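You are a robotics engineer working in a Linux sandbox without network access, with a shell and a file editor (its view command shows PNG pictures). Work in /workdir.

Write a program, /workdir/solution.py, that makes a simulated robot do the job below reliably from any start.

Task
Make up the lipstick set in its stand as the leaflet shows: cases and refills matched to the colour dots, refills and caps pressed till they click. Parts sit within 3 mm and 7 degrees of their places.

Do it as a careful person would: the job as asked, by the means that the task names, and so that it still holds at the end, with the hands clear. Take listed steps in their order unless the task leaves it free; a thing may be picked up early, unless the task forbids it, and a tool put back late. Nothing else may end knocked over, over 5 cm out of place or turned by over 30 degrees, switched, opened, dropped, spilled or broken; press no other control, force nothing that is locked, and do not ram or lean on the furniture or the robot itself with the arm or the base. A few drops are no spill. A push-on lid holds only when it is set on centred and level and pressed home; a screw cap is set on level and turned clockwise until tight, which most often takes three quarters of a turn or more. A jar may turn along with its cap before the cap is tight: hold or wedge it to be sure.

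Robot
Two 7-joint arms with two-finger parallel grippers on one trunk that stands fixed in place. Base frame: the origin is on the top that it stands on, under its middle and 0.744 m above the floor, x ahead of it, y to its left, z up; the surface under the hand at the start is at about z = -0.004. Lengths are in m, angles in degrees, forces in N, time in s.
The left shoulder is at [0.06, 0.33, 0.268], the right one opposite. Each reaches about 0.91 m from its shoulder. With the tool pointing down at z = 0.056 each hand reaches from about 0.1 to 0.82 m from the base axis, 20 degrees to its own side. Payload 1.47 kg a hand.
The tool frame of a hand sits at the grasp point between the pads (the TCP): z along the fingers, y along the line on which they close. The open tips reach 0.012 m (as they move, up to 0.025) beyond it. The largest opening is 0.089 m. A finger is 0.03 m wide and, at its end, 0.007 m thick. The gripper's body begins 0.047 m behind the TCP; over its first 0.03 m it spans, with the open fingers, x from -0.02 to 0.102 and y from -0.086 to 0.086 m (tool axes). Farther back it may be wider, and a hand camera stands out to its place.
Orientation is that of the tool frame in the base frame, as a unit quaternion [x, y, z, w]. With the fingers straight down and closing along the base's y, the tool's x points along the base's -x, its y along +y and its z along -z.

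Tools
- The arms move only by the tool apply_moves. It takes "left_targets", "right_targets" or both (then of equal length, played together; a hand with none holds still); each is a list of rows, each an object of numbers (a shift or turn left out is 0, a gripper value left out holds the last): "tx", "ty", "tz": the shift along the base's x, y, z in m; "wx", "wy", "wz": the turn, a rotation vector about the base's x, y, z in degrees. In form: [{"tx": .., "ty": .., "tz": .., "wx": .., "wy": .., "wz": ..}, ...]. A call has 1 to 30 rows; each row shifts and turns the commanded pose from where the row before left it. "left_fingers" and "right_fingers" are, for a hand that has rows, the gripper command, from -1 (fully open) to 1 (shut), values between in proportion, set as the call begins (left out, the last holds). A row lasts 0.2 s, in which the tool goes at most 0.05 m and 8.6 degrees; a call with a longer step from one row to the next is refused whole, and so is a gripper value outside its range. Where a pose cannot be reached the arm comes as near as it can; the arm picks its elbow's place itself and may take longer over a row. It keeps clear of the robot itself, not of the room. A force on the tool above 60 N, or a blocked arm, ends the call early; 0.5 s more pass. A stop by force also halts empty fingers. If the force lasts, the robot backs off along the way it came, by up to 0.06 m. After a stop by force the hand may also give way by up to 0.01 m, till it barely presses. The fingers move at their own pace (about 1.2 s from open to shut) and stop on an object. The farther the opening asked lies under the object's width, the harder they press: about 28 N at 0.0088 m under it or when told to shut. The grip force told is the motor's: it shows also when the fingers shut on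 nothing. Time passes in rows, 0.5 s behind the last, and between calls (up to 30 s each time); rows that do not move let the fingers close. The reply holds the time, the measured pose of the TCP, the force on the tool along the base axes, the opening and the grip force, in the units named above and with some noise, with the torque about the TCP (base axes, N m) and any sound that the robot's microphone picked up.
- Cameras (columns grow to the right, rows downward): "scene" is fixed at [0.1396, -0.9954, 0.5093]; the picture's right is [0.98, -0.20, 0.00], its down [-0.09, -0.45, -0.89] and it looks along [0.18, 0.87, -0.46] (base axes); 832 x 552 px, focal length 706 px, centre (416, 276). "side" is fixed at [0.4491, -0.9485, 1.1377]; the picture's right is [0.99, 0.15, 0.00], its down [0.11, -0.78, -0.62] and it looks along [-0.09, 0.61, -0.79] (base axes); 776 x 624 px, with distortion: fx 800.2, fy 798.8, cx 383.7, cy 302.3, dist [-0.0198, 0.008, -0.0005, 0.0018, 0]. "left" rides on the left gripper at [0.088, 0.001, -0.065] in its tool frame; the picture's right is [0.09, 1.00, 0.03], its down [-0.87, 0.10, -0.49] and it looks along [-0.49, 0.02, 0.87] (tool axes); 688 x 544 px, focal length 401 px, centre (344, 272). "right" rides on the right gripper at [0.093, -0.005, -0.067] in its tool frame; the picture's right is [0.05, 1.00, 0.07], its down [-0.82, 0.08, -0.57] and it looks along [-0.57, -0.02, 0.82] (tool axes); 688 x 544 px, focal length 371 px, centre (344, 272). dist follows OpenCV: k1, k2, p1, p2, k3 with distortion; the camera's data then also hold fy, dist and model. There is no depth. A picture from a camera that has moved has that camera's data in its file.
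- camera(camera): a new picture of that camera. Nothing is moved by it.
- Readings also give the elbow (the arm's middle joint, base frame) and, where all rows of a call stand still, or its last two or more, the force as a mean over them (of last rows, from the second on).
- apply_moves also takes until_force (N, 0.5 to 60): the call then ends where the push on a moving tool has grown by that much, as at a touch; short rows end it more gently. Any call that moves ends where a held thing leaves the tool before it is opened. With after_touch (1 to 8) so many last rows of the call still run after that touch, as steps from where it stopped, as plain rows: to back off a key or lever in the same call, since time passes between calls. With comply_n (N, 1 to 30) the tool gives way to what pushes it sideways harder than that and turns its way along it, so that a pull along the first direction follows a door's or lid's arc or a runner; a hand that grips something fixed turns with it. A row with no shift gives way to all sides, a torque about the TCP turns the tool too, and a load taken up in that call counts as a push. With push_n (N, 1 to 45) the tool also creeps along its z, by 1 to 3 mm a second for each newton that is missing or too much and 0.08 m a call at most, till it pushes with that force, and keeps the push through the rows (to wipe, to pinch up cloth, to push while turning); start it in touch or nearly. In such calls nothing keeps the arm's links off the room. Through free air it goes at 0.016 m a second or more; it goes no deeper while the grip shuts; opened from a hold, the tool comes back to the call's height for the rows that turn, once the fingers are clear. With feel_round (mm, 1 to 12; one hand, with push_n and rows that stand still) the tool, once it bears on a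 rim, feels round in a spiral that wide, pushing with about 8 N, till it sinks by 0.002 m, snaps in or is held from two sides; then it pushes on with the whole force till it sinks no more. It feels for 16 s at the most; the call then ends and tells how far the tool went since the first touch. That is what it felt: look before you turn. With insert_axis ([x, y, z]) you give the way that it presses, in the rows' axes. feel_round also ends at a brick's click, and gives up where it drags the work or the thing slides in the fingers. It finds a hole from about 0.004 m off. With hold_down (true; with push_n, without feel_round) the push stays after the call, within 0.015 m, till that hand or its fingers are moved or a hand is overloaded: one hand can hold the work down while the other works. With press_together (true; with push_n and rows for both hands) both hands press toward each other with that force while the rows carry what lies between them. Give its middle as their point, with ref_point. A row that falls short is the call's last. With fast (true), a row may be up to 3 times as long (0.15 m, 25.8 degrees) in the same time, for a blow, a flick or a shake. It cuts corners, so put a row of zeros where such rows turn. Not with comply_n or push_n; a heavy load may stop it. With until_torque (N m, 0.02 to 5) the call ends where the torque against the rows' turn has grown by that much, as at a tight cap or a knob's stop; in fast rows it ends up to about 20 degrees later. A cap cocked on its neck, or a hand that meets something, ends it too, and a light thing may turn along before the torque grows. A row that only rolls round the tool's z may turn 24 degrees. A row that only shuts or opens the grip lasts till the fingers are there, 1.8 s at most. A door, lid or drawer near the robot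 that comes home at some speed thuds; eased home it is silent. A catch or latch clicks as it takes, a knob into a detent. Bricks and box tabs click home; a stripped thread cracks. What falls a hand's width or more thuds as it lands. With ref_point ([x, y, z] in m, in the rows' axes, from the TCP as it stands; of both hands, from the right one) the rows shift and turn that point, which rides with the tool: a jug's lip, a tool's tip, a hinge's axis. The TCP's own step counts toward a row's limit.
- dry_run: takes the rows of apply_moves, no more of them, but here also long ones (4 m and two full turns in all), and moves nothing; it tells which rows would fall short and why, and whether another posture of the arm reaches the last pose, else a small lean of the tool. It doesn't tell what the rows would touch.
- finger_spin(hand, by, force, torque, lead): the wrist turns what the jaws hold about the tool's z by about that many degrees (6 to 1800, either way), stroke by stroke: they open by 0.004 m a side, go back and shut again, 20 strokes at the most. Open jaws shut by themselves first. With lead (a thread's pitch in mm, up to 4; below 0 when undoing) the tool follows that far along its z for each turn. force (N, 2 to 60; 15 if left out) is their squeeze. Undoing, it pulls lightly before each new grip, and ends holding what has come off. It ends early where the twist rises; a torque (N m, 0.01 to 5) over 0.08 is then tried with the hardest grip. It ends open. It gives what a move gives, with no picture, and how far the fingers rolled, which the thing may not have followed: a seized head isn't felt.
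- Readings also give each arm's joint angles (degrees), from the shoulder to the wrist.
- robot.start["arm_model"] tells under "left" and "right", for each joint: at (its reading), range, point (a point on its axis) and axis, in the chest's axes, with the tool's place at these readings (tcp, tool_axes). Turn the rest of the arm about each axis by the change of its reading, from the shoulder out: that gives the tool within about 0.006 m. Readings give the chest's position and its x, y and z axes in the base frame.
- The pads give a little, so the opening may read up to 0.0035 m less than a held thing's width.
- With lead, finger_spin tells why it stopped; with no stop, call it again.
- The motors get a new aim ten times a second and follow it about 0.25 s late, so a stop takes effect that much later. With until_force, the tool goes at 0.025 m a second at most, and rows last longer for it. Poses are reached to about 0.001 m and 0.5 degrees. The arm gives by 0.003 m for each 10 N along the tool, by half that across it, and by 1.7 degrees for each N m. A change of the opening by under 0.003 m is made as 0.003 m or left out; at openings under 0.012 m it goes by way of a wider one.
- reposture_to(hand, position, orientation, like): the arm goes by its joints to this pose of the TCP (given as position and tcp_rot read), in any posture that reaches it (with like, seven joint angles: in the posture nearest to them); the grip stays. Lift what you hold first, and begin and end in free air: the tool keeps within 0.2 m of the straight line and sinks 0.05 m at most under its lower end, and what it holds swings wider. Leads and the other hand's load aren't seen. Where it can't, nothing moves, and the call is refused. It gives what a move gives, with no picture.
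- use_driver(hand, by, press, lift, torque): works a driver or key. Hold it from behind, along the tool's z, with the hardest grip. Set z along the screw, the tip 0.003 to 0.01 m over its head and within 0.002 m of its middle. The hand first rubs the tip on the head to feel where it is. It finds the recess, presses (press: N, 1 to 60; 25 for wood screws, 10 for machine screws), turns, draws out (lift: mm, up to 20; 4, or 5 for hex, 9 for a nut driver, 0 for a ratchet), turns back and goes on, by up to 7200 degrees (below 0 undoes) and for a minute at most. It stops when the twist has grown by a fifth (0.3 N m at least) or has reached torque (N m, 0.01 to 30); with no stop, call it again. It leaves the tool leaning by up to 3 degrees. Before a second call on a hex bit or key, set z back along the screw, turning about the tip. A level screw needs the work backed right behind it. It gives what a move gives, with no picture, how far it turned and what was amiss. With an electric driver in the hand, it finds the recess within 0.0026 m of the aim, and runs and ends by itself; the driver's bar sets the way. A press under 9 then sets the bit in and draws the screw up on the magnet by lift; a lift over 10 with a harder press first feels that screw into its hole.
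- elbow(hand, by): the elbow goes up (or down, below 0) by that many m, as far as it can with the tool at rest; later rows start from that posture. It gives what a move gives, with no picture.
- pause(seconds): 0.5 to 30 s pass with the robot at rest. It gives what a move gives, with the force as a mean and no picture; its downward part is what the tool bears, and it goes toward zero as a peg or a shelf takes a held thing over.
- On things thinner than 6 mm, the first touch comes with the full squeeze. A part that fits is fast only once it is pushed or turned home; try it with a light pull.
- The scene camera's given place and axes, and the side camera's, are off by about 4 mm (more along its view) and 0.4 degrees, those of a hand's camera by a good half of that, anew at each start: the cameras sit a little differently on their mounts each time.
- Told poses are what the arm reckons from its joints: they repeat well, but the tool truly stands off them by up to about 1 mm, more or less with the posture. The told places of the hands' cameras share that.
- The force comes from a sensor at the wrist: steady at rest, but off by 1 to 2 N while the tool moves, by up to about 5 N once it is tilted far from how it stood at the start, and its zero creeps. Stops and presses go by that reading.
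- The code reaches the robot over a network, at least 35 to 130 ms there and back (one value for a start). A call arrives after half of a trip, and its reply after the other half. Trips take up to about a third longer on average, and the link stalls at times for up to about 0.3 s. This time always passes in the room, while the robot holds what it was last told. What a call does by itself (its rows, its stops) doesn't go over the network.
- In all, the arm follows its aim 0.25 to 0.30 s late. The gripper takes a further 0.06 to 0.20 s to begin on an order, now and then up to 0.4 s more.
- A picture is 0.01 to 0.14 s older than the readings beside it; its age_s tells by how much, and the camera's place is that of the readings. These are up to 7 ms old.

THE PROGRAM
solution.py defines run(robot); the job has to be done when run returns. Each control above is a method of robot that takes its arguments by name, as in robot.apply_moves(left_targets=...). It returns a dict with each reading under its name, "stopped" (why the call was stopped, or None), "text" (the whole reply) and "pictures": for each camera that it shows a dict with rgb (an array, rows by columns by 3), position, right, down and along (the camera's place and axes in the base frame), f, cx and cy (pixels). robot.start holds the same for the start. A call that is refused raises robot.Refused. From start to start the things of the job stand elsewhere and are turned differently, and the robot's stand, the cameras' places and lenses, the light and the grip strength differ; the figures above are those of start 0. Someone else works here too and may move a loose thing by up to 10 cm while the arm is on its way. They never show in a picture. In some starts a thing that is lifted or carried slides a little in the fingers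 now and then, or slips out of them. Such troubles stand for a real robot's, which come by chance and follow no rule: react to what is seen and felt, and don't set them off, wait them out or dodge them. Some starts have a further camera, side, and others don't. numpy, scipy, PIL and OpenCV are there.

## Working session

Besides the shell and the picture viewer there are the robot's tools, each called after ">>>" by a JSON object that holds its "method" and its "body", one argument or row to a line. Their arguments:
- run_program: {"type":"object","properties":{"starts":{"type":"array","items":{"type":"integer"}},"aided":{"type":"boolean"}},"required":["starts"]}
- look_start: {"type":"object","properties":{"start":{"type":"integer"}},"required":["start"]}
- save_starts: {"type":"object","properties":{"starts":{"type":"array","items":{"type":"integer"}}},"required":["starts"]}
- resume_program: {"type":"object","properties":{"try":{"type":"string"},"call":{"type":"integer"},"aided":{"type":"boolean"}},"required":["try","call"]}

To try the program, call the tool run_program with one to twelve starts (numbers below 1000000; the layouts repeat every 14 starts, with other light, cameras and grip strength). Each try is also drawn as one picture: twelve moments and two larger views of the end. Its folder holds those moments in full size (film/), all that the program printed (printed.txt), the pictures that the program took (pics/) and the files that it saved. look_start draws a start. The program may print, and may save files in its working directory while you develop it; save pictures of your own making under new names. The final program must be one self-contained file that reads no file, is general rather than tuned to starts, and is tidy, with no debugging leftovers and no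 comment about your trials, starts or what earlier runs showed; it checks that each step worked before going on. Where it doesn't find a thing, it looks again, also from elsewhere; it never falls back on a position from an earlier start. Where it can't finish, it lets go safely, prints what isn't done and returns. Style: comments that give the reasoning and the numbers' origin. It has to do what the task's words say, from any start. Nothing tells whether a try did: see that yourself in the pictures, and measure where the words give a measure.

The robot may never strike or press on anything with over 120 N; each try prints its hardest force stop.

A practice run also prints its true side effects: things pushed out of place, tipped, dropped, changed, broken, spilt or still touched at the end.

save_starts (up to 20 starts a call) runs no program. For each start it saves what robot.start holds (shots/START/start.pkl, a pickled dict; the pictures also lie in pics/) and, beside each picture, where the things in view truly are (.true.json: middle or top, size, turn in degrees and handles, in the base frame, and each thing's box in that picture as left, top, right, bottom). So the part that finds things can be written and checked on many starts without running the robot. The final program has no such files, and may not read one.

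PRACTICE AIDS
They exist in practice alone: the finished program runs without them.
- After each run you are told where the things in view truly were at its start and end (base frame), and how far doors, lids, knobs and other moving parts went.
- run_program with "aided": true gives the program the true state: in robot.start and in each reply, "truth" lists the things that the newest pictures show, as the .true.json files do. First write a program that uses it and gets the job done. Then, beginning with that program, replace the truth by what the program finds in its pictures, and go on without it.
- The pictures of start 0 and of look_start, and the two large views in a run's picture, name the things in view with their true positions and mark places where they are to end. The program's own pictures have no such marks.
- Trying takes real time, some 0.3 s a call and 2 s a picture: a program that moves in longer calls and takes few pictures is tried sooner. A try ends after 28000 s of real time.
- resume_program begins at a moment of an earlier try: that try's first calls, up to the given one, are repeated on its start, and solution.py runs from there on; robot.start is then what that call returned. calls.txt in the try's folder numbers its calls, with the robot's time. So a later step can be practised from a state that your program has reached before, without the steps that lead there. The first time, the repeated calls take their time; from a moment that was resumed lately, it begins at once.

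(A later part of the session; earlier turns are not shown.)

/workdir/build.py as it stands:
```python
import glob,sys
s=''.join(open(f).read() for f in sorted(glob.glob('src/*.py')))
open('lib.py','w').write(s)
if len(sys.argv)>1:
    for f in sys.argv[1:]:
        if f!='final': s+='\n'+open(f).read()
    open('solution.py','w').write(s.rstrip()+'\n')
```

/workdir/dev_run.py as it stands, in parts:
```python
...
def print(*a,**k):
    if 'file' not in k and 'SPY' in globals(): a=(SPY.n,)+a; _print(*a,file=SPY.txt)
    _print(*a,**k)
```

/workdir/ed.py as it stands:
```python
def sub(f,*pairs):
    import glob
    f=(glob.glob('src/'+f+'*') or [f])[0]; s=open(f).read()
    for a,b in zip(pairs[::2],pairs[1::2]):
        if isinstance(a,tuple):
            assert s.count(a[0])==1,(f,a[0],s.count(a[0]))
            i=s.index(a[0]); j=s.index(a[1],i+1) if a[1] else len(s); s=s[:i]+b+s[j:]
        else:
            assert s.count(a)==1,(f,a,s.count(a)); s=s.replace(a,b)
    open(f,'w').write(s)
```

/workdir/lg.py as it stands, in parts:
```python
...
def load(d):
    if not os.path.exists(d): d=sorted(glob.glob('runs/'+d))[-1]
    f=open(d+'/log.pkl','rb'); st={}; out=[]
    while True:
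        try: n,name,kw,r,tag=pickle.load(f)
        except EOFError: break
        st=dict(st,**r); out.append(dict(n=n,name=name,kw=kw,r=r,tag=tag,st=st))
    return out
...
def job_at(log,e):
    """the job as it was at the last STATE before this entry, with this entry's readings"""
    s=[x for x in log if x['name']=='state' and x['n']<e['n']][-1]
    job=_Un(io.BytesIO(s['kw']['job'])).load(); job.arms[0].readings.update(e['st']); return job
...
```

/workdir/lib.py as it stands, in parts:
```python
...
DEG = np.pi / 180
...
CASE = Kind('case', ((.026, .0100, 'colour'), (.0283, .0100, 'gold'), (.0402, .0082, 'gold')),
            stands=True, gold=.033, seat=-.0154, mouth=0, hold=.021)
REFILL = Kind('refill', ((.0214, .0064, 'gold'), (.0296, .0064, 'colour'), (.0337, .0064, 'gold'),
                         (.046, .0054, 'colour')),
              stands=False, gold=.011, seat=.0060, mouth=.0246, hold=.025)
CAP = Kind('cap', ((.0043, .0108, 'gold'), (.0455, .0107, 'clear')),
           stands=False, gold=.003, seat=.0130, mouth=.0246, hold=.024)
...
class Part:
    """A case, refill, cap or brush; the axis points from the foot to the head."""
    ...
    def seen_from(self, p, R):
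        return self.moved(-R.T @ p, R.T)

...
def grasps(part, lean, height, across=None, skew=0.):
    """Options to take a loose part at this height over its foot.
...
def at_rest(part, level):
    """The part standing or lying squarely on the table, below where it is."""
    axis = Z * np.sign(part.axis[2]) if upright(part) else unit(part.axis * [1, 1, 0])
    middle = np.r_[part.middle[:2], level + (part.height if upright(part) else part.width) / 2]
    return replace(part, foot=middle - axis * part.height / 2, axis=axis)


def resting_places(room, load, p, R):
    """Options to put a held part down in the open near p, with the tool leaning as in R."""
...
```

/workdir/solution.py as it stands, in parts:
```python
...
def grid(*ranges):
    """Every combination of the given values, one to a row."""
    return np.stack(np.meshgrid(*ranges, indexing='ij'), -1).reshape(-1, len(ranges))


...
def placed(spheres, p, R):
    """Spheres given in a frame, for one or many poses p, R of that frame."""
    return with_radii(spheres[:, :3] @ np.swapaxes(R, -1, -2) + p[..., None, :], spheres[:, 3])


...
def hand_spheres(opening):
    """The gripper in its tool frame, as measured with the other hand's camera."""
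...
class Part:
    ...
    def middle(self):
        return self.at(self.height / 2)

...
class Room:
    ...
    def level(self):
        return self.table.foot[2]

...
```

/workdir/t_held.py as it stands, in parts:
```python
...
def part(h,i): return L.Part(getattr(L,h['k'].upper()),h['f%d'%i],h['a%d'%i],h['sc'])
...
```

>>> {"method": "run_program", "body": {
  "starts": [124,125,133,136],
  "aided": true
}}

```text
start 124: the program ran to its end; ended at 572 s after 342 calls; force stops 0; side effects: lip cap is still touched; picture: runs/057_start124/film.png
truly, at the start (base frame, m): lipstick case middle [0.083, 0.136, 0.013], turned 26.0 degrees; lipstick case middle [0.143, 0.203, 0.013], turned 105.0 degrees; lipstick case middle [0.415, 0.202, 0.013], turned -117.0 degrees; lipstick case middle [0.31, 0.149, 0.013], turned 5.0 degrees; lip brush middle [0.32, -0.387, 0.045], turned 38.0 degrees; lipstick refill middle [0.1, -0.18, -0.001], turned 119.0 degrees; clear lipstick cap middle [0.339, -0.235, 0.003], turned -94.0 degrees; lipstick refill middle [0.18, -0.192, -0.001], turned -52.0 degrees; clear lipstick cap middle [0.263, 0.317, 0.003], turned 25.0 degrees; lipstick refill middle [0.164, -0.249, -0.001], turned 174.0 degrees; clear lipstick cap middle [0.212, 0.151, 0.003], turned 26.0 degrees; lipstick refill middle [0.428, -0.266, -0.001], turned 175.0 degrees; clear lipstick cap middle [0.26, 0.205, 0.003], turned 170.0 degrees; lipstick leaflet middle [0.602, -0.058, 0.119], turned -88.0 degrees; lipstick stand middle [0.333, -0.047, 0.005], turned -112.0 degrees; refill holder middle [0.287, -0.306, 0.0], turned -68.0 degrees
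truly, at the end (base frame, m): lipstick case middle [0.375, 0.034, 0.023], turned 154.0 degrees; lipstick case middle [0.36, -0.006, 0.023], turned -97.0 degrees; lipstick case middle [0.343, -0.049, 0.023], turned 40.0 degrees; lipstick case middle [0.326, -0.09, 0.023], turned -3.0 degrees; lip brush middle [0.32, -0.387, 0.045], turned 38.0 degrees; lipstick refill middle [0.375, 0.034, 0.048], turned 62.0 degrees; clear lipstick cap middle [0.338, -0.234, 0.069], turned 176.0 degrees; lipstick refill middle [0.36, -0.006, 0.048], turned 69.0 degrees; clear lipstick cap middle [0.263, 0.317, 0.003], turned 25.0 degrees; lipstick refill middle [0.343, -0.049, 0.048], turned -141.0 degrees; clear lipstick cap middle [0.212, 0.151, 0.003], turned 26.0 degrees; lipstick refill middle [0.326, -0.09, 0.048], turned -113.0 degrees; clear lipstick cap middle [0.26, 0.205, 0.003], turned 170.0 degrees; refill holder middle [0.287, -0.306, 0.0], turned -68.0 degrees; lipstick stand middle [0.336, -0.043, 0.005], turned -112.0 degrees; lipstick leaflet middle [0.602, -0.058, 0.119], turned -88.0 degrees
337 flip failed no free pose for the left arm
337 Setback: no free pose for the left arm.
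337 Setback: no free pose for the left arm.
337 Setback: no free pose for the left arm.
337 Setback: no free pose for the left arm.
337 Setback: no free pose for the left arm.
337 Setback: no free pose for the left arm.
337 Setback: no free pose for the left arm.
337 Setback: no free pose for the left arm.
337 Setback: no free pose for the left arm.
337 Setback: no free pose for the left arm.
337 Setback: no free pose for the left arm.
337 The job is given up: no free pose for the left arm.
337 Setback: no free pose for the left arm.
337 Setback: no free pose for the left arm.
337 Not done: cap in place 1, cap in place 2, cap in place 3, cap in place 4, brush in place 5.
337 end cpu 82 calls 337

start 125: the program ran to its end; ended at 1199 s after 710 calls; force stops 0; side effects: none; picture: runs/057_start125/film.png
truly, at the start (base frame, m): lipstick case middle [0.105, 0.004, 0.017], turned 90.0 degrees; lipstick case middle [0.227, -0.215, 0.017], turned -128.0 degrees; lipstick case middle [0.472, 0.217, 0.017], turned -126.0 degrees; lipstick case middle [0.065, 0.048, 0.017], turned -153.0 degrees; lip brush middle [0.363, -0.415, 0.048], turned 145.0 degrees; lipstick refill middle [0.468, -0.323, 0.002], turned -123.0 degrees; clear lipstick cap middle [0.213, 0.127, 0.007], turned 125.0 degrees; lipstick refill middle [0.297, -0.301, 0.002], turned 174.0 degrees; clear lipstick cap middle [0.408, 0.247, 0.007], turned -136.0 degrees; lipstick refill middle [0.154, -0.481, 0.002], turned 116.0 degrees; clear lipstick cap middle [0.419, 0.152, 0.007], turned 75.0 degrees; lipstick refill middle [0.192, -0.284, 0.002], turned 133.0 degrees; clear lipstick cap middle [0.277, 0.303, 0.007], turned 63.0 degrees; lipstick leaflet middle [0.544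, -0.061, 0.119], turned -90.0 degrees; refill holder middle [0.376, -0.33, 0.004], turned -99.0 degrees; lipstick stand middle [0.306, -0.114, 0.009], turned -89.0 degrees
truly, at the end (base frame, m): lipstick case middle [0.312, -0.027, 0.026], turned -44.0 degrees; lipstick case middle [0.312, -0.071, 0.026], turned 37.0 degrees; lipstick case middle [0.313, -0.115, 0.026], turned 15.0 degrees; lipstick case middle [0.314, -0.159, 0.026], turned -76.0 degrees; lip brush middle [0.315, -0.204, 0.053], turned -169.0 degrees; lipstick refill middle [0.312, -0.027, 0.051], turned -88.0 degrees; clear lipstick cap middle [0.312, -0.027, 0.059], turned 153.0 degrees; lipstick refill middle [0.312, -0.071, 0.051], turned 15.0 degrees; clear lipstick cap middle [0.312, -0.071, 0.059], turned -176.0 degrees; lipstick refill middle [0.313, -0.115, 0.051], turned 103.0 degrees; clear lipstick cap middle [0.313, -0.115, 0.059], turned 92.0 degrees; lipstick refill middle [0.314, -0.159, 0.051], turned 80.0 degrees; clear lipstick cap middle [0.314, -0.159, 0.059], turned 136.0 degrees; lipstick stand middle [0.306, -0.114, 0.009], turned -89.0 degrees; lipstick leaflet middle [0.544, -0.061, 0.119], turned -90.0 degrees; refill holder middle [0.376, -0.33, 0.004], turned -99.0 degrees
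148 Setback: the fingers missed the refill.
367 flip failed the cap slipped out of the left hand
602 Setback: the cap slipped out of the left hand.
701 The set is complete.
701 end cpu 181 calls 701

start 133: the program ran to its end; ended at 1323 s after 801 calls; force stops 0; side effects: none; picture: runs/057_start133/film.png
truly, at the start (base frame, m): lipstick case middle [0.164, 0.028, 0.017], turned -121.0 degrees; lipstick case middle [0.292, 0.152, 0.017], turned -141.0 degrees; lipstick case middle [0.104, 0.168, 0.017], turned -174.0 degrees; lipstick case middle [0.124, -0.112, 0.017], turned -36.0 degrees; lip brush middle [0.296, -0.494, 0.047], turned -170.0 degrees; lipstick refill middle [0.126, -0.26, 0.003], turned -144.0 degrees; clear lipstick cap middle [0.338, -0.02, 0.007], turned -122.0 degrees; lipstick refill middle [0.175, -0.279, 0.003], turned 66.0 degrees; clear lipstick cap middle [0.339, 0.076, 0.007], turned -173.0 degrees; lipstick refill middle [0.471, -0.398, 0.003], turned 163.0 degrees; clear lipstick cap middle [0.061, 0.102, 0.007], turned -106.0 degrees; lipstick refill middle [0.377, -0.33, 0.003], turned 144.0 degrees; clear lipstick cap middle [0.259, 0.095, 0.007], turned 119.0 degrees; lipstick leaflet middle [0.518, -0.107, 0.121], turned -106.0 degrees; refill holder middle [0.304, -0.411, 0.004], turned -95.0 degrees; lipstick stand middle [0.285, -0.167, 0.009], turned -76.0 degrees
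truly, at the end (base frame, m): lipstick case middle [0.276, -0.083, 0.026], turned 10.0 degrees; lipstick case middle [0.286, -0.125, 0.026], turned -172.0 degrees; lipstick case middle [0.297, -0.166, 0.026], turned 124.0 degrees; lipstick case middle [0.307, -0.207, 0.026], turned -124.0 degrees; lip brush middle [0.317, -0.249, 0.052], turned -125.0 degrees; lipstick refill middle [0.276, -0.083, 0.05], turned 78.0 degrees; clear lipstick cap middle [0.276, -0.083, 0.057], turned 127.0 degrees; lipstick refill middle [0.286, -0.125, 0.05], turned 98.0 degrees; clear lipstick cap middle [0.286, -0.125, 0.057], turned -106.0 degrees; lipstick refill middle [0.297, -0.166, 0.05], turned -80.0 degrees; clear lipstick cap middle [0.297, -0.166, 0.057], turned 59.0 degrees; lipstick refill middle [0.307, -0.207, 0.05], turned -87.0 degrees; clear lipstick cap middle [0.307, -0.207, 0.057], turned -75.0 degrees; lipstick leaflet middle [0.518, -0.107, 0.121], turned -106.0 degrees; lipstick stand middle [0.289, -0.166, 0.009], turned -76.0 degrees; refill holder middle [0.304, -0.411, 0.004], turned -95.0 degrees
420 flipped [-0. -0. -1.]
796 The set is complete.
796 end cpu 161 calls 796

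start 136: the program ran to its end; ended at 535 s after 334 calls; force stops 0; side effects: lip cap is still touched; picture: runs/057_start136/film.png
truly, at the start (base frame, m): lipstick case middle [0.143, 0.009, 0.014], turned -179.0 degrees; lipstick case middle [0.222, 0.009, 0.014], turned 38.0 degrees; lipstick case middle [0.337, 0.243, 0.014], turned 125.0 degrees; lipstick case middle [0.189, -0.035, 0.014], turned -5.0 degrees; lip brush middle [0.234, -0.536, 0.046], turned 33.0 degrees; lipstick refill middle [0.115, -0.187, 0.0], turned -41.0 degrees; clear lipstick cap middle [0.092, 0.195, 0.005], turned 3.0 degrees; lipstick refill middle [0.116, -0.258, 0.0], turned 96.0 degrees; clear lipstick cap middle [0.267, 0.193, 0.005], turned 99.0 degrees; lipstick refill middle [0.43, -0.018, 0.0], turned -114.0 degrees; clear lipstick cap middle [0.33, 0.032, 0.005], turned 107.0 degrees; lipstick refill middle [0.185, -0.32, 0.0], turned 140.0 degrees; clear lipstick cap middle [0.21, 0.068, 0.005], turned 28.0 degrees; lipstick leaflet middle [0.588, -0.204, 0.121], turned -101.0 degrees; lipstick stand middle [0.31, -0.193, 0.007], turned -110.0 degrees; refill holder middle [0.268, -0.457, 0.002], turned -113.0 degrees
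truly, at the end (base frame, m): lipstick case middle [0.347, -0.116, 0.024], turned -34.0 degrees; lipstick case middle [0.333, -0.158, 0.024], turned 170.0 degrees; lipstick case middle [0.319, -0.199, 0.024], turned -73.0 degrees; lipstick case middle [0.303, -0.24, 0.024], turned 139.0 degrees; lip brush middle [0.234, -0.536, 0.046], turned 33.0 degrees; lipstick refill middle [0.347, -0.116, 0.049], turned -146.0 degrees; clear lipstick cap middle [0.092, 0.195, 0.005], turned 3.0 degrees; lipstick refill middle [0.333, -0.158, 0.049], turned 163.0 degrees; clear lipstick cap middle [0.267, 0.193, 0.005], turned 99.0 degrees; lipstick refill middle [0.319, -0.199, 0.049], turned -125.0 degrees; clear lipstick cap middle [0.331, 0.032, 0.069], turned 17.0 degrees; lipstick refill middle [0.303, -0.24, 0.049], turned -110.0 degrees; clear lipstick cap middle [0.21, 0.068, 0.005], turned 28.0 degrees; lipstick stand middle [0.311, -0.194, 0.007], turned -110.0 degrees; lipstick leaflet middle [0.588, -0.204, 0.121], turned -101.0 degrees; refill holder middle [0.268, -0.457, 0.002], turned -113.0 degrees
328 flip failed no free pose for the left arm
328 Setback: no free pose for the left arm.
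328 Setback: no free pose for the left arm.
328 Setback: no free pose for the left arm.
328 Setback: no free pose for the left arm.
328 Setback: no free pose for the left arm.
328 Setback: no free pose for the left arm.
328 Setback: no free pose for the left arm.
328 Setback: no free pose for the left arm.
328 Setback: no free pose for the left arm.
328 Setback: no free pose for the left arm.
328 Setback: no free pose for the left arm.
328 The job is given up: no free pose for the left arm.
328 Setback: no free pose for the left arm.
329 Setback: no free pose for the left arm.
329 Not done: cap in place 1, cap in place 2, cap in place 3, cap in place 4, brush in place 5.
329 end cpu 75 calls 329
```

```bash
cd /workdir && cat st; grep -n "^\[" runs/057_start133/log.txt | sed -n '1,12p;28,48p' | cut -c1-150; grep -c feel_case runs/057*/log.txt; python - <<'E'
from lg import *
for r in ('057_start124','057_start133'):
    log=load(r); last=None
    for e in log:
        for t in e['r'].get('truth') or []:
            if 'stand' in t['name']:
                c=np.array(t['centre'])
                if last is None or np.linalg.norm(c-last)>.0009: print(r,e['n'],e['tag'],c); last=c
E
```

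```text
#!/bin/bash
# one-line stats per run
for r in "$@"; do echo -n "$r: "; grep -E "\] (sink|take|draw_off|put_down|retrieve)|heard|Setback" runs/$r/log.txt | python -c "
import sys,re
o=[]
for l in sys.stdin:
    w=l.split()
    if 'Setback' in l: o.append('!'+w[0])
    elif 'heard' in l: o.append(re.search(r'heard: (\w+)',l)[1][:2]+str(round(float(re.search(r'F \[.*?, .*?, (.*?)\]',l)[1]))))
    else:
        a,b=map(int,w[0][1:-1].split('-'))
        if w[1]=='take': o.append('|'+w[2][:3])
        elif w[1]=='sink': o.append(w[4]+'*'*((b-a-2)//4)+('' if w[2]=='True' else 'X'))
        else: o.append(w[1][:4]+(str(b-a+1) if w[1]=='draw_off' and b-a>2 else ''))
print(' '.join(o))
"; done
17:[1-16] find_blocks [ 0.2845 -0.1674 -0.0051] -76.3 0.993 [[1.16, -0.36], [0.79, 0.3], [0.61, -0.37], [0.55, -0.85]] 4s
29:[17-27] gather case [[0.101, 0.168, 0.63, -0.08], [0.123, -0.11, 0.42, -0.28], [0.292, 0.152, 0.69, 0.43], [0.162, 0.03, 0.85, 0.13]] 10s
40:[28-36] take case [ 0.1232 -0.111   0.0149] left 1s
54:[45-47] sink True dz 0.1 aside [ 0.2 -0.2] 0s
60:[37-52] insert left None 3s
73:[53-63] take case [0.1635 0.027  0.0149] right 2s
86:[71-73] sink True dz -0.2 aside [-0.9  0.7] 0s
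92:[64-78] insert right None 3s
104:[79-88] take case [0.293  0.1521 0.0149] right 2s
123:[96-104] sink True dz 0.1 aside [-1.  -0.1] 0s
129:[89-109] insert right None 2s
143:[110-121] take case [0.1051 0.1695 0.0149] right 3s
350:[277-291] press_home right None 0s
362:[292-301] take refill [ 0.1996 -0.0004  0.0013] left 1s
378:[302-314] hand_over left True 5s
394:[323-325] sink True dz 2.6 aside [-0.4 -0.4] 0s
398:[315-328] insert right None 2s
414:[329-342] press_home right None 0s
426:[343-352] take refill [ 0.4696 -0.3975  0.0013] right 1s
446:[353-369] hand_over right True 7s
465:[383-385] sink True dz 2.5 aside [-0.1 -0.1] 0s
469:[370-388] insert left None 5s
485:[389-402] press_home left None 0s
496:[403-412] take cap [ 0.3369 -0.0207  0.0057] left 1s
505:[413-420] put_down left None 2s
518:[421-430] take cap [0.3391 0.0767 0.0057] left 1s
536:[431-445] hand_over left True 4s
554:[458-460] sink True dz 0.2 aside [-0.3 -0. ] 0s
560:[461-465] draw_off right True 0s
562:[446-466] insert right None 3s
579:[478-480] sink True dz 1.7 aside [-0.2  0.1] 0s
584:[467-484] insert right None 2s
604:[485-502] press_home right None 0s
runs/057_start124/log.txt:0
runs/057_start125/log.txt:0
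runs/057_start133/log.txt:0
runs/057_start136/log.txt:0
057_start124 0  [ 0.333 -0.047  0.005]
057_start124 44 sink [ 0.333 -0.046  0.005]
057_start124 69 sink [ 0.334 -0.047  0.005]
057_start124 98 sink [ 0.334 -0.046  0.005]
057_start124 99 insert [ 0.335 -0.043  0.005]
057_start124 125 sink [ 0.336 -0.042  0.005]
057_start124 126 insert [ 0.336 -0.043  0.005]
057_start133 0  [ 0.285 -0.167  0.009]
057_start133 47 sink [ 0.285 -0.168  0.009]
057_start133 73 sink [ 0.286 -0.167  0.009]
057_start133 98 sink [ 0.286 -0.166  0.009]
057_start133 103 sink [ 0.286 -0.167  0.009]
057_start133 131 sink [ 0.287 -0.166  0.009]
057_start133 202 sink [ 0.288 -0.167  0.009]
057_start133 455 insert [ 0.288 -0.166  0.009]
057_start133 549 draw_off [ 0.289 -0.166  0.009]
```

```bash
cd /workdir && ./sl 057_start124 92 106 150; ./sl 057_start124 120 132 150; grep "^\[" runs/057_start133/log.txt | sed -n '49,100p' | grep -E "take|hand_over|sink" | cut -c1-100; ./st 057_start124 057_start125 057_start133 057_start136
```

```text
92 repos l -> [444.6 98.6 167.5] F [-0.4, 0.7, -1.0] w 0.0 
93 camera left insert
94 camera right insert
 held case 2 change [ 0.1 0.1 -0.1] 0.4 err(tool) [-1.6 0.6 1.9] -0.4
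95 r [ 0.8 -1.3 0.1] -> [374.2 32.2 112.2] F [0.2, 0.1, -0.4] w 0.0209 
96 r [ 0.1 -0.3 -23.5] for=5 -> [374.4 31.3 89. ] F [0.1, -0.5, -0.6] w 0.0209 
97 r [ -0.1 0.3 -20.3] for=4 -> [374.5 31.6 69.2] F [0.3, -0.2, -0.2] w 0.0209 
98 r [ 0. 0. -30.5] for=4 -> [374.2 31.3 47.4] F [0.3, -0.4, 0.5] w 0.0209 ['stop']
[96-98] sink True dz -0.3 aside [ 0. -0.3] 0s
99 r fin=0.31 -> [374.2 31.4 47.4] F [0.0, -0.2, 0.0] w 0.0307 
100 r [0. 0. 0.] -> [374.4 30.9 47.8] F [-0.1, -0.3, -0.4] w 0.0307 
101 r [ 0. 0. 64.4] -> [374.7 31.4 111.9] F [-0.2, -0.1, -0.8] w 0.0307 
102 r fin=1 -> [374.7 31.5 111.9] F [-0.2, -0.2, -0.3] w 0.0 
103 camera right insert
[87-103] insert right None 3s
104 r fin=0.17 -> [374.7 31.5 111.9] F [0.1, -0.1, -0.4] w 0.0368 
105 repos l -> [564. 365.2 422.5] F [-0.1, 0.3, 0.5] w 0.0 
106 repos l -> [474. 45.8 482.8] F [-0.4, 0.9, 0.9] w 0.0 
120 camera left insert
121 camera right insert
 held case 2 change [ 0.4 -0.2 0.3] 0.5 err(tool) [-0.8 0.5 2.2] -0.3
122 r [ 0.9 3.4 -0. ] -> [358.7 -6.2 111.3] F [0.0, 0.1, -0.5] w 0.0209 
123 r [ 0.2 -0.2 -23.8] for=5 -> [358.5 -6.9 87.6] F [0.4, -0.2, -0.5] w 0.0209 
124 r [ 0.6 0.3 -20. ] for=4 -> [359.3 -6.1 67.4] F [0.1, 0.0, -0.5] w 0.0209 
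125 r [ 0. 0. -29.9] for=4 -> [360.2 -6.1 46.6] F [0.2, -0.1, 0.1] w 0.0209 ['stop']
[123-125] sink True dz 0.1 aside [-0.5 1.1] 0s
126 r fin=0.31 -> [359.7 -6.6 46.6] F [0.0, -0.3, -0.2] w 0.0307 
127 r [0. 0. 0.] -> [359.1 -6.9 46.7] F [-0.3, -0.1, -0.5] w 0.0307 
128 r [ 0. 0. 64.6] -> [359.9 -6.5 111.6] F [0.0, 0.0, -0.2] w 0.0307 
129 r fin=1 -> [359.9 -6.6 111.4] F [0.1, -0.3, -0.3] w 0.0 
130 camera right insert
[115-130] insert right None 3s
131 l fin=0.34 -> [444.3 35.2 168. ] F [-0.1, 0.5, -0.7] w 0.0287 
132 repos r -> [ 337.6 -244. 101.4] F [-0.5, -0.2, 0.1] w 0.0 
[503-512] take cap [0.2595 0.0936 0.0057] right 1s
[513-524] hand_over right True 4s
[540-547] sink True dz 0.5 aside [-0.2 -1.1] 0s
[579-581] sink True dz 0.2 aside [-0.5  0.6] 0s
[600-602] sink True dz 1.6 aside [-0.8  0.2] 0s
[627-636] take cap [0.3501 0.1772 0.0175] right 1s
[637-653] hand_over right True 12s
[673-675] sink True dz 1.5 aside [ 0.3 -0.1] 0s
[699-712] take cap [0.0603 0.1009 0.0057] right 3s
[713-726] hand_over right True 4s
[746-748] sink True dz 1.7 aside [-0.5 -0.3] 0s
[771-780] take brush [ 0.2966 -0.4944  0.0448] right 2s
[789-791] sink True dz -0.3 aside [-0.8  0.1] 0s
057_start124: |cas 0.5 |cas 0.1 |cas -0.3 |cas 0.1 |ref 2.6 sn10 |ref sn0 1.0 |ref sn-1 1.5 |ref 3.5 sn5 |cap !337 !337 !337 !337 !337 !337 !337 !337 !337 !337 !337 !337 !337
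057_start125: |cas 0.5 |cas 0.1 |cas 0.0 |cas -0.6 |ref !148 |ref sn0 1.7 |ref 1.6 sn6 |ref put_ |ref sn0 0.3 |ref sn0 0.4 |cap put_ |cap 1.7 sn11 |cap 0.3 draw5 1.7 sn11 |cap 1.8 sn21 |cap th0 !602 |cap 1.6 sn21 |bru 0.3
057_start133: |cas 0.1 |cas -0.2 |cas 0.1* |cas 0.0 |ref put_ |ref 5.0* sn14 |ref put_ |ref 1.7 sn17 |ref 2.6 sn13 |ref 2.5 sn13 |cap put_ |cap 0.2 draw5 1.7 sn38 |cap 0.5* draw15 0.2 draw5 1.6 sn32 |cap 1.5 sn38 |cap 1.7 sn39 |bru -0.3
057_start136: |cas 0.4 |cas 0.0 |cas 0.1 |cas -0.4 |ref sn-1 0.4 |ref 2.3 sn9 |ref 1.3 sn17 |ref 3.3 sn10 |cap !328 !328 !328 !328 !328 !328 !328 !328 !328 !328 !328 !328 !329
```

```bash
cd /workdir && python - <<'E'
import ed
ed.sub('h_',"""    spots = grid(np.arange(.2, .45, .025), np.arange(-.4, .41, .025), [part.middle[2]])
""","""    overhang = -(placed(hand_spheres(load.width), -R @ load.middle, R) @ [0, 0, 1, -1]).min()
    height = max(part.middle[2], room.level + overhang + .001)      # the hand has to stay over the table
    spots = grid(np.arange(.2, .45, .025), np.arange(-.4, .41, .025), [height])
""",
'''    """Options to hold a part out between the arms, its head toward the other hand."""
''','''    """Options to hold a part out between the arms, its head toward the other hand.

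    The head is raised, except that a part which stood on its head can only be held out level.
    """
''')
E
python build.py final; awk 'length>120' solution.py | wc -l; wc solution.py; cat src/e_picture.py src/f1_stand.py
```

```text
0
  2325  14984 119575 solution.py
# --------------------------------------------------------------------------- pictures

class Picture:
    """A camera picture with its projection.

    Colours are kept as logarithms, so that exposure and colour cast are mere offsets.
    """

    def __init__(self, shot, correction=0., white=None):
        self.white = white
        self.rgb = np.asarray(shot['rgb'], np.float32)
        self.origin = np.asarray(shot['position'], float) + correction
        self.axes = np.array([shot['right'], shot['down'], shot['along']], float)
        self.f, self.centre = shot['f'], np.array([shot['cx'], shot['cy']]) - 0.5
        # The 8 grey levels added keep the grain in black areas from looking like colour.
        self.log = np.log(cv2.GaussianBlur(self.rgb, (0, 0), 0.9) + 8)
        self.tint = -np.diff(self.log, axis=2)      # red over green, green over blue
        self.cover = np.full(self.rgb.shape[:2], FAR, np.float32)   # distance of known bodies

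    hidden = property(lambda self: self.cover < FAR)

    def project(self, points):
        local = (points - self.origin) @ self.axes.T
        return self.centre + self.f * local[..., :2] / np.maximum(local[..., 2:], 1e-3)

    def rays(self, pixels):
        local = (np.asarray(pixels, float) - self.centre) / self.f
        return unit(local @ self.axes[:2] + self.axes[2])

    def on_level(self, pixels, z):
        rays = self.rays(pixels)
        return self.origin + rays * (z - self.origin[2]) / np.minimum(rays[..., 2:], -1e-3)

    def read(self, image, pixels, outside=0):
        """Interpolated values of an image of this picture's size."""
        flat = np.clip(pixels, -9, 9999).reshape(-1, 2).astype(np.float32)
        count = len(flat)
        rows = np.resize(flat, (count // 512 + 1, 512, 2))     # remap takes no very long rows
        values = cv2.remap(image, rows, None, cv2.INTER_LINEAR, borderValue=(outside,) * 4)
        return values.reshape((-1,) + image.shape[2:])[:count].reshape(pixels.shape[:-1] + image.shape[2:])

    def at(self, image, points):
        return self.read(image, self.project(points))

    def shows(self, points, pixels=None):
        """Whether points are in the picture with no known body in front of them."""
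        pixels = self.project(points) if pixels is None else pixels
        return self.read(self.cover, pixels.round()) > length(points - self.origin)

    def region(self, corners):
        """The pixels covered by the convex body with these corners."""
        mask = np.zeros(self.cover.shape, np.uint8)
        corners = corners[(corners - self.origin) @ self.axes[2] > .01]
        if len(corners) > 2:
            pixels = np.clip(self.project(corners), -2e4, 2e4).round().astype(np.int32)
            cv2.fillConvexPoly(mask, cv2.convexHull(pixels), 1)
        return mask.view(bool)

    def hide(self, corners, distance=0.):
        region = self.region(corners)
        self.cover[region] = np.minimum(self.cover[region], distance)

    def hide_spheres(self, spheres):
        ring = np.linspace(0, 2 * np.pi, 12, endpoint=False)[:, None]
        for centre, radius in zip(spheres[:, :3], spheres[:, 3]):
            ray = centre - self.origin
            if ray @ self.axes[2] > .3 * length(ray) > .4 * radius:
                a = unit(np.cross(ray, self.axes[0]))
                b = unit(np.cross(ray, a))
                self.hide(centre + (1.1 * radius + .001) * (np.cos(ring) * a + np.sin(ring) * b), length(ray) - radius)

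    def without(self, parts):
        """A copy in which these parts hide what is behind them too."""
        other = copy.copy(self)
        other.cover = self.cover.copy()
        for part in parts:
            other.hide_spheres(part.spheres())
        return other

    def step_across(self, points, outward, reach=2.5):
        """Colour just inside an edge less that just outside, and where that can be seen."""
        pixels = self.project(points)
        step = reach * unit(self.project(points + 1e-4 * outward) - pixels)
        change = self.read(self.log, pixels - step) - self.read(self.log, pixels + step)
        return change, self.shows(points, pixels - step) & self.shows(points, pixels + step)


def find_camera_error(picture, p, R, opening):
    """How far a hand camera sits from its told place, by where it sees its own black pads."""
    x, y, z = .0149, opening / 2 + .0003, tip_reach(opening)
    # Edges (from, to, outward) that stand against the background, short of the rounded corners.
    edges = [((.012, y, z), (-.012, y, z), -Y), ((-x, y, z - .004), (-x, y, z - .030), -Y),
             ((x, y + .002, z), (x, y + .005, z), Z), ((x, y + .0074, z - .003), (x, y + .0074, z - .011), Y)]
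    points = np.vstack([np.linspace(a, b, 12) * m for a, b, _ in edges for m in MIRROR.values()])
    outward = np.vstack([np.tile(out, (12, 1)) * m for _, _, out in edges for m in MIRROR.values()])
    along = np.vstack([np.tile(np.subtract(b, a), (12, 1)) * m for a, b, _ in edges for m in MIRROR.values()])
    square = unit(np.cross(along, points - (picture.origin - p) @ R))
    square *= np.sign((square * outward).sum(1, keepdims=True))

    def score(errors):
        world = p + (points - errors[:, None]) @ R.T
        return sum(np.tanh(-picture.step_across(world, square @ R.T, reach)[0].mean(-1)).mean(-1)
                   for reach in (1, 2, 4, 8, 16))

    return climb(score, np.zeros(3), np.full(3, .003))[0]


# --------------------------------------------------------------------------- the room

def find_table(pictures, easel):
    """The table's far and left edge, from the long straight edges that the pictures agree on.

    The far one lies behind the leaflet, the left one beyond the left arm's foot.
    """
    offsets = np.arange(-1.0, 1.0, .005)
    best = None
    for yaw in np.arange(-24, 24.1, 1.5) * DEG:
        total, edges = 0, []
        for axis, span in enumerate((np.arange(-.7, .7, .02), np.arange(-.05, .7, .012))):
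            normal, along = turn(2, yaw).T[[axis, 1 - axis]]
            points = offsets[:, None, None] * normal + span[:, None] * along
            votes = np.zeros(len(offsets))
            for picture in pictures:
                across, seen = picture.step_across(points, normal)
                lengthwise, _ = picture.step_across(points, along)
                # A change of 0.15 counts in full: length shall win over strength.
                sharp = np.clip((length(across) - 1.5 * length(lengthwise) - .04) / .15, 0, 1)
                share = (sharp * seen).sum(1) / (seen.sum(1) + 20)
                # The cameras' errors and the unknown height spread an edge by 15 mm.
                votes += ndimage.maximum_filter1d(share, 7) + .3 * share
            opposite = np.interp(offsets - TABLE_SIZE[axis], offsets, ndimage.maximum_filter1d(votes, 9))
            least = max((easel.corners() @ normal).max() - .03, (SHOULDER * MIRROR['left']) @ normal + .05)
            votes = (votes + .5 * opposite) * (offsets > least) * (offsets < TABLE_SIZE[axis] + .03)
            total += votes.max()
            edges.append(offsets[np.argmax(votes)])
        if best is None or total > best[0]:
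            best = total, yaw, edges
    _, yaw, edges = best
    return Block(turn(2, yaw) @ (np.r_[edges, 0] - TABLE_SIZE / 2), yaw, TABLE_SIZE)


def find_easel(pictures):
    """The leaflet's place: where its outline is lighter inside than outside."""
    t = np.linspace(.03, .97, 16)[:, None]
    corners = np.array([(0, -.5, 0), (0, .5, 0), (BOARD_LEAN, .5, 1), (BOARD_LEAN, -.5, 1)]) * EASEL_SIZE
    border = np.vstack([a + t * (b - a) for a, b in zip(corners, np.roll(corners, -1, 0))])
    inward = np.repeat(unit(np.roll(corners, 1, 0) - corners), len(t), 0)
    papers = [cv2.morphologyEx(picture.log.min(2), cv2.MORPH_CLOSE, np.ones((7, 7))) for picture in pictures]

    def score(poses, reach, step=1):
        inside, outside = [(border + s * reach * inward)[::step] * poses[:, None, [3, 4, 3]] @ turn(2, -poses[:, 2])
                           + poses[:, None, :3] * [1, 1, 0] for s in (1, -1)]
        total = 0
        for picture, paper in zip(pictures, papers):
            lighter = np.clip(picture.at(paper, inside) - picture.at(paper, outside), -.3, .3)
            total += ((lighter - .05) * (picture.shows(inside) & picture.shows(outside))).sum(1)
        return total

    poses = grid(np.arange(.29, .71, .015), np.arange(-.5, .55, .02), np.arange(-40, 41, 5) * DEG, [1.], [1.])
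    pose = poses[np.argmax(score(poses, .02, 2))]
    pose, _ = climb(lambda poses: sum(score(poses, reach) for reach in (.016, .008, .004)),
                    pose, [.015, .015, .05, .02, .04])
    # The board's plane is found to a few mm. Sizes differ by some percent, so its own is taken generously.
    size = EASEL_SIZE * 1.08
    return Easel(np.r_[pose[:2], 0] + heading(pose[2]) * size[0] / 2, pose[2], size)


# --------------------------------------------------------------------------- stand and holder

class Face:
    """The pale top of the stand or the holder: a rectangle with round spots (x, y, radius) in rows."""

    def __init__(self, build, size, spots):
        self.build, self.size, self.spots = build, size, np.array(spots)
        # Points on all edges, each with the direction from the dark side to the pale one.
        ring = heading(np.arange(12) * 30 * DEG)
        points = [(x, y, 0) + radius * ring for x, y, radius in spots]
        paler = [ring] * len(spots)
        for side, along, count in ((X, Y, 6), (-X, Y, 6), (Y, X, 16), (-Y, X, 16)):
            points.append((side / 2 + np.linspace(-.44, .44, count)[:, None] * along) * size)
            paler.append(np.tile(-side, (count, 1)))
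        self.points, self.paler = np.vstack(points), np.vstack(paler)

    def contrast(self, picture, poses, reach):
        """Per edge point, from -1 to 1, for poses (x, y, z of the top, turn, scale); and which are seen."""
        R = turn(2, -poses[:, 3])
        change, seen = picture.step_across(poses[:, None, :3] + poses[:, 4, None, None] * self.points @ R,
                                           self.paler @ R, reach)
        # Whatever its colour, a spot or the table is darker than the top in green or in blue.
        step = -np.minimum(change[..., 1], change[..., 2])
        return seen * step / (np.abs(step) + .2), seen

    def pose_of(self, block):
        return np.r_[block.foot + block.size[2] * Z, block.yaw, block.size[0] / self.size[0]]

    def agreement(self, picture, block, seated=()):
        """The share of the edges in view that are really there, and the share that is in view."""
        covered = picture.without(block.home(*place) for place in seated)
        contrast, seen = self.contrast(covered, self.pose_of(block)[None], 2.5)
        return (contrast > .3).sum() / max(seen.sum(), 1), seen.mean()

    def fit(self, pictures, block, doubt=.003, free_scale=False):
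        def score(poses):
            return sum(self.contrast(picture, poses, reach)[0].sum(1) for picture in pictures for reach in reaches)

        pose = self.pose_of(block)
        pixel = min(length(picture.origin - pose[:3]) / picture.f for picture in pictures)
        for spread, reaches in ((doubt, (2.5, doubt / pixel + 2)), (.001, (1.2,))):
            pose, _ = climb(score, pose, spread * np.array([1, 1, 1.5, 10, 8 * free_scale]), count=120)
        return self.build(pose[:3] - self.size[2] * pose[4] * Z, pose[3], self.size * pose[4])

    def find(self, picture, level, scale, seated=()):
        """The block, if a good share of it is in the picture: any two spots a pitch apart suggest poses."""
        top, step = level + self.size[2] * scale, .002
        span = np.arange(-.35, .35, step)
        cells = (grid(span, span, [0]) + picture.on_level(picture.centre, top)).reshape(len(span), -1, 3)
        shade = picture.at(picture.log, cells).min(-1)
        dip = cv2.GaussianBlur(cv2.morphologyEx(shade, cv2.MORPH_BLACKHAT, np.ones((15, 15))), (0, 0), 2.5)
        peaks = (dip == ndimage.maximum_filter(dip, 9)) & (dip > .1) & picture.shows(cells)
        spots = cells[peaks][np.argsort(-dip[peaks])[:150]]
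        pitch = (self.spots[1, 0] - self.spots[0, 0]) * scale
        poses = []
        for a, b in spots[np.argwhere(np.abs(cdist(spots, spots) / (2 * pitch) - 1) < .09)]:
            if length(spots - (a + b) / 2).min() < .005:
                yaw, size = np.arctan2(*(b - a)[1::-1]), scale * length(b - a) / (2 * pitch)
                poses += [np.r_[a - turn(2, yaw) @ (x, y, 0) * size, yaw, size] for x, y, _ in self.spots]
        if not poses:
            return None
        pose = poses[np.argmax(self.contrast(picture, np.array(poses), 4)[0].sum(1))]
        # What looks larger than the scale says is nearer.
        middle = picture.origin + (pose[:3] - picture.origin) * scale / pose[4]
        block = self.fit([picture], self.build(middle - self.size[2] * scale * Z, pose[3], self.size * scale))
        there, in_view = self.agreement(picture, block, seated)[0], self.agreement(picture, block)[1]
        return block if there > .85 and in_view > .4 and abs(block.foot[2] - level) < .035 else None


# On the stand the spots are the colour dots and the gold rims of the sockets.
STAND_FACE = Face(Stand, STAND_SIZE, np.r_[np.c_[DOTS[:, :2], [.007] * 4], np.c_[SOCKETS[:, :2], [.0134] * 4 + [.009]]])
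HOLDER_FACE = Face(Block, HOLDER_SIZE, np.c_[HOLES[:, :2], [.007] * 5])


def stand_white(pictures, stand):
    """The tint that one camera gives the stand's white top; overexposed pixels hardly count."""
    blank = stand.to_world(grid(SOCKETS[:4, 0] + .0215, np.linspace(-.028, .028, 9), STAND_SIZE[2:]) * stand.scale)
    weights = [p.shows(blank) * np.where(p.at(p.rgb, blank).max(-1) < 250, 1, .02) for p in pictures]
    return np.average(np.vstack([p.at(p.tint, blank) for p in pictures]), 0, np.hstack(weights) + 1e-9)


def dot_colours(pictures, stand):
    """Each dot's tint, from the picture in which the lamp's glare washes it out least."""
    dots = stand.to_world((DOTS[:, None] + .004 * heading(np.arange(8) * 45 * DEG)) * stand.scale)
    tints = np.array([(np.median(p.at(p.tint, dots), 1) - p.white) * p.shows(dots).all(1, keepdims=True)
                      for p in pictures])
    return tints[length(tints).argmax(0), range(len(DOTS))]
```

```bash
cd /workdir && python - <<'E'
from lg import load as ld, job_at
from lib import *
log=ld('057_start133'); e=[x for x in log if x['name']=='camera'][30]; job=job_at(log,e); room=job.room
for kind,axis,lean in ((REFILL,X,0),(REFILL,X,45),(CAP,X,-20),(CASE,Z,0),(CASE,Z,30),(CAP,-Z,0)):
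    P=at_rest(Part(kind,np.array([.3,0,0.]),axis,1.),room.level)
    p,R=grasps(P,lean*DEG,.013)[0][1][-1]; load=P.seen_from(p,R)
    o=resting_places(room,load,p,R)[0][1][-1]; print(kind.name,lean,round((o[0][2]-p[2])*1000,2))
E
cp solution.py final_v2.py
```

```text
refill 0 0.0
refill 45 -0.0
cap -20 0.0
case 0 0.0
case 30 0.0
cap 0 0.0
```

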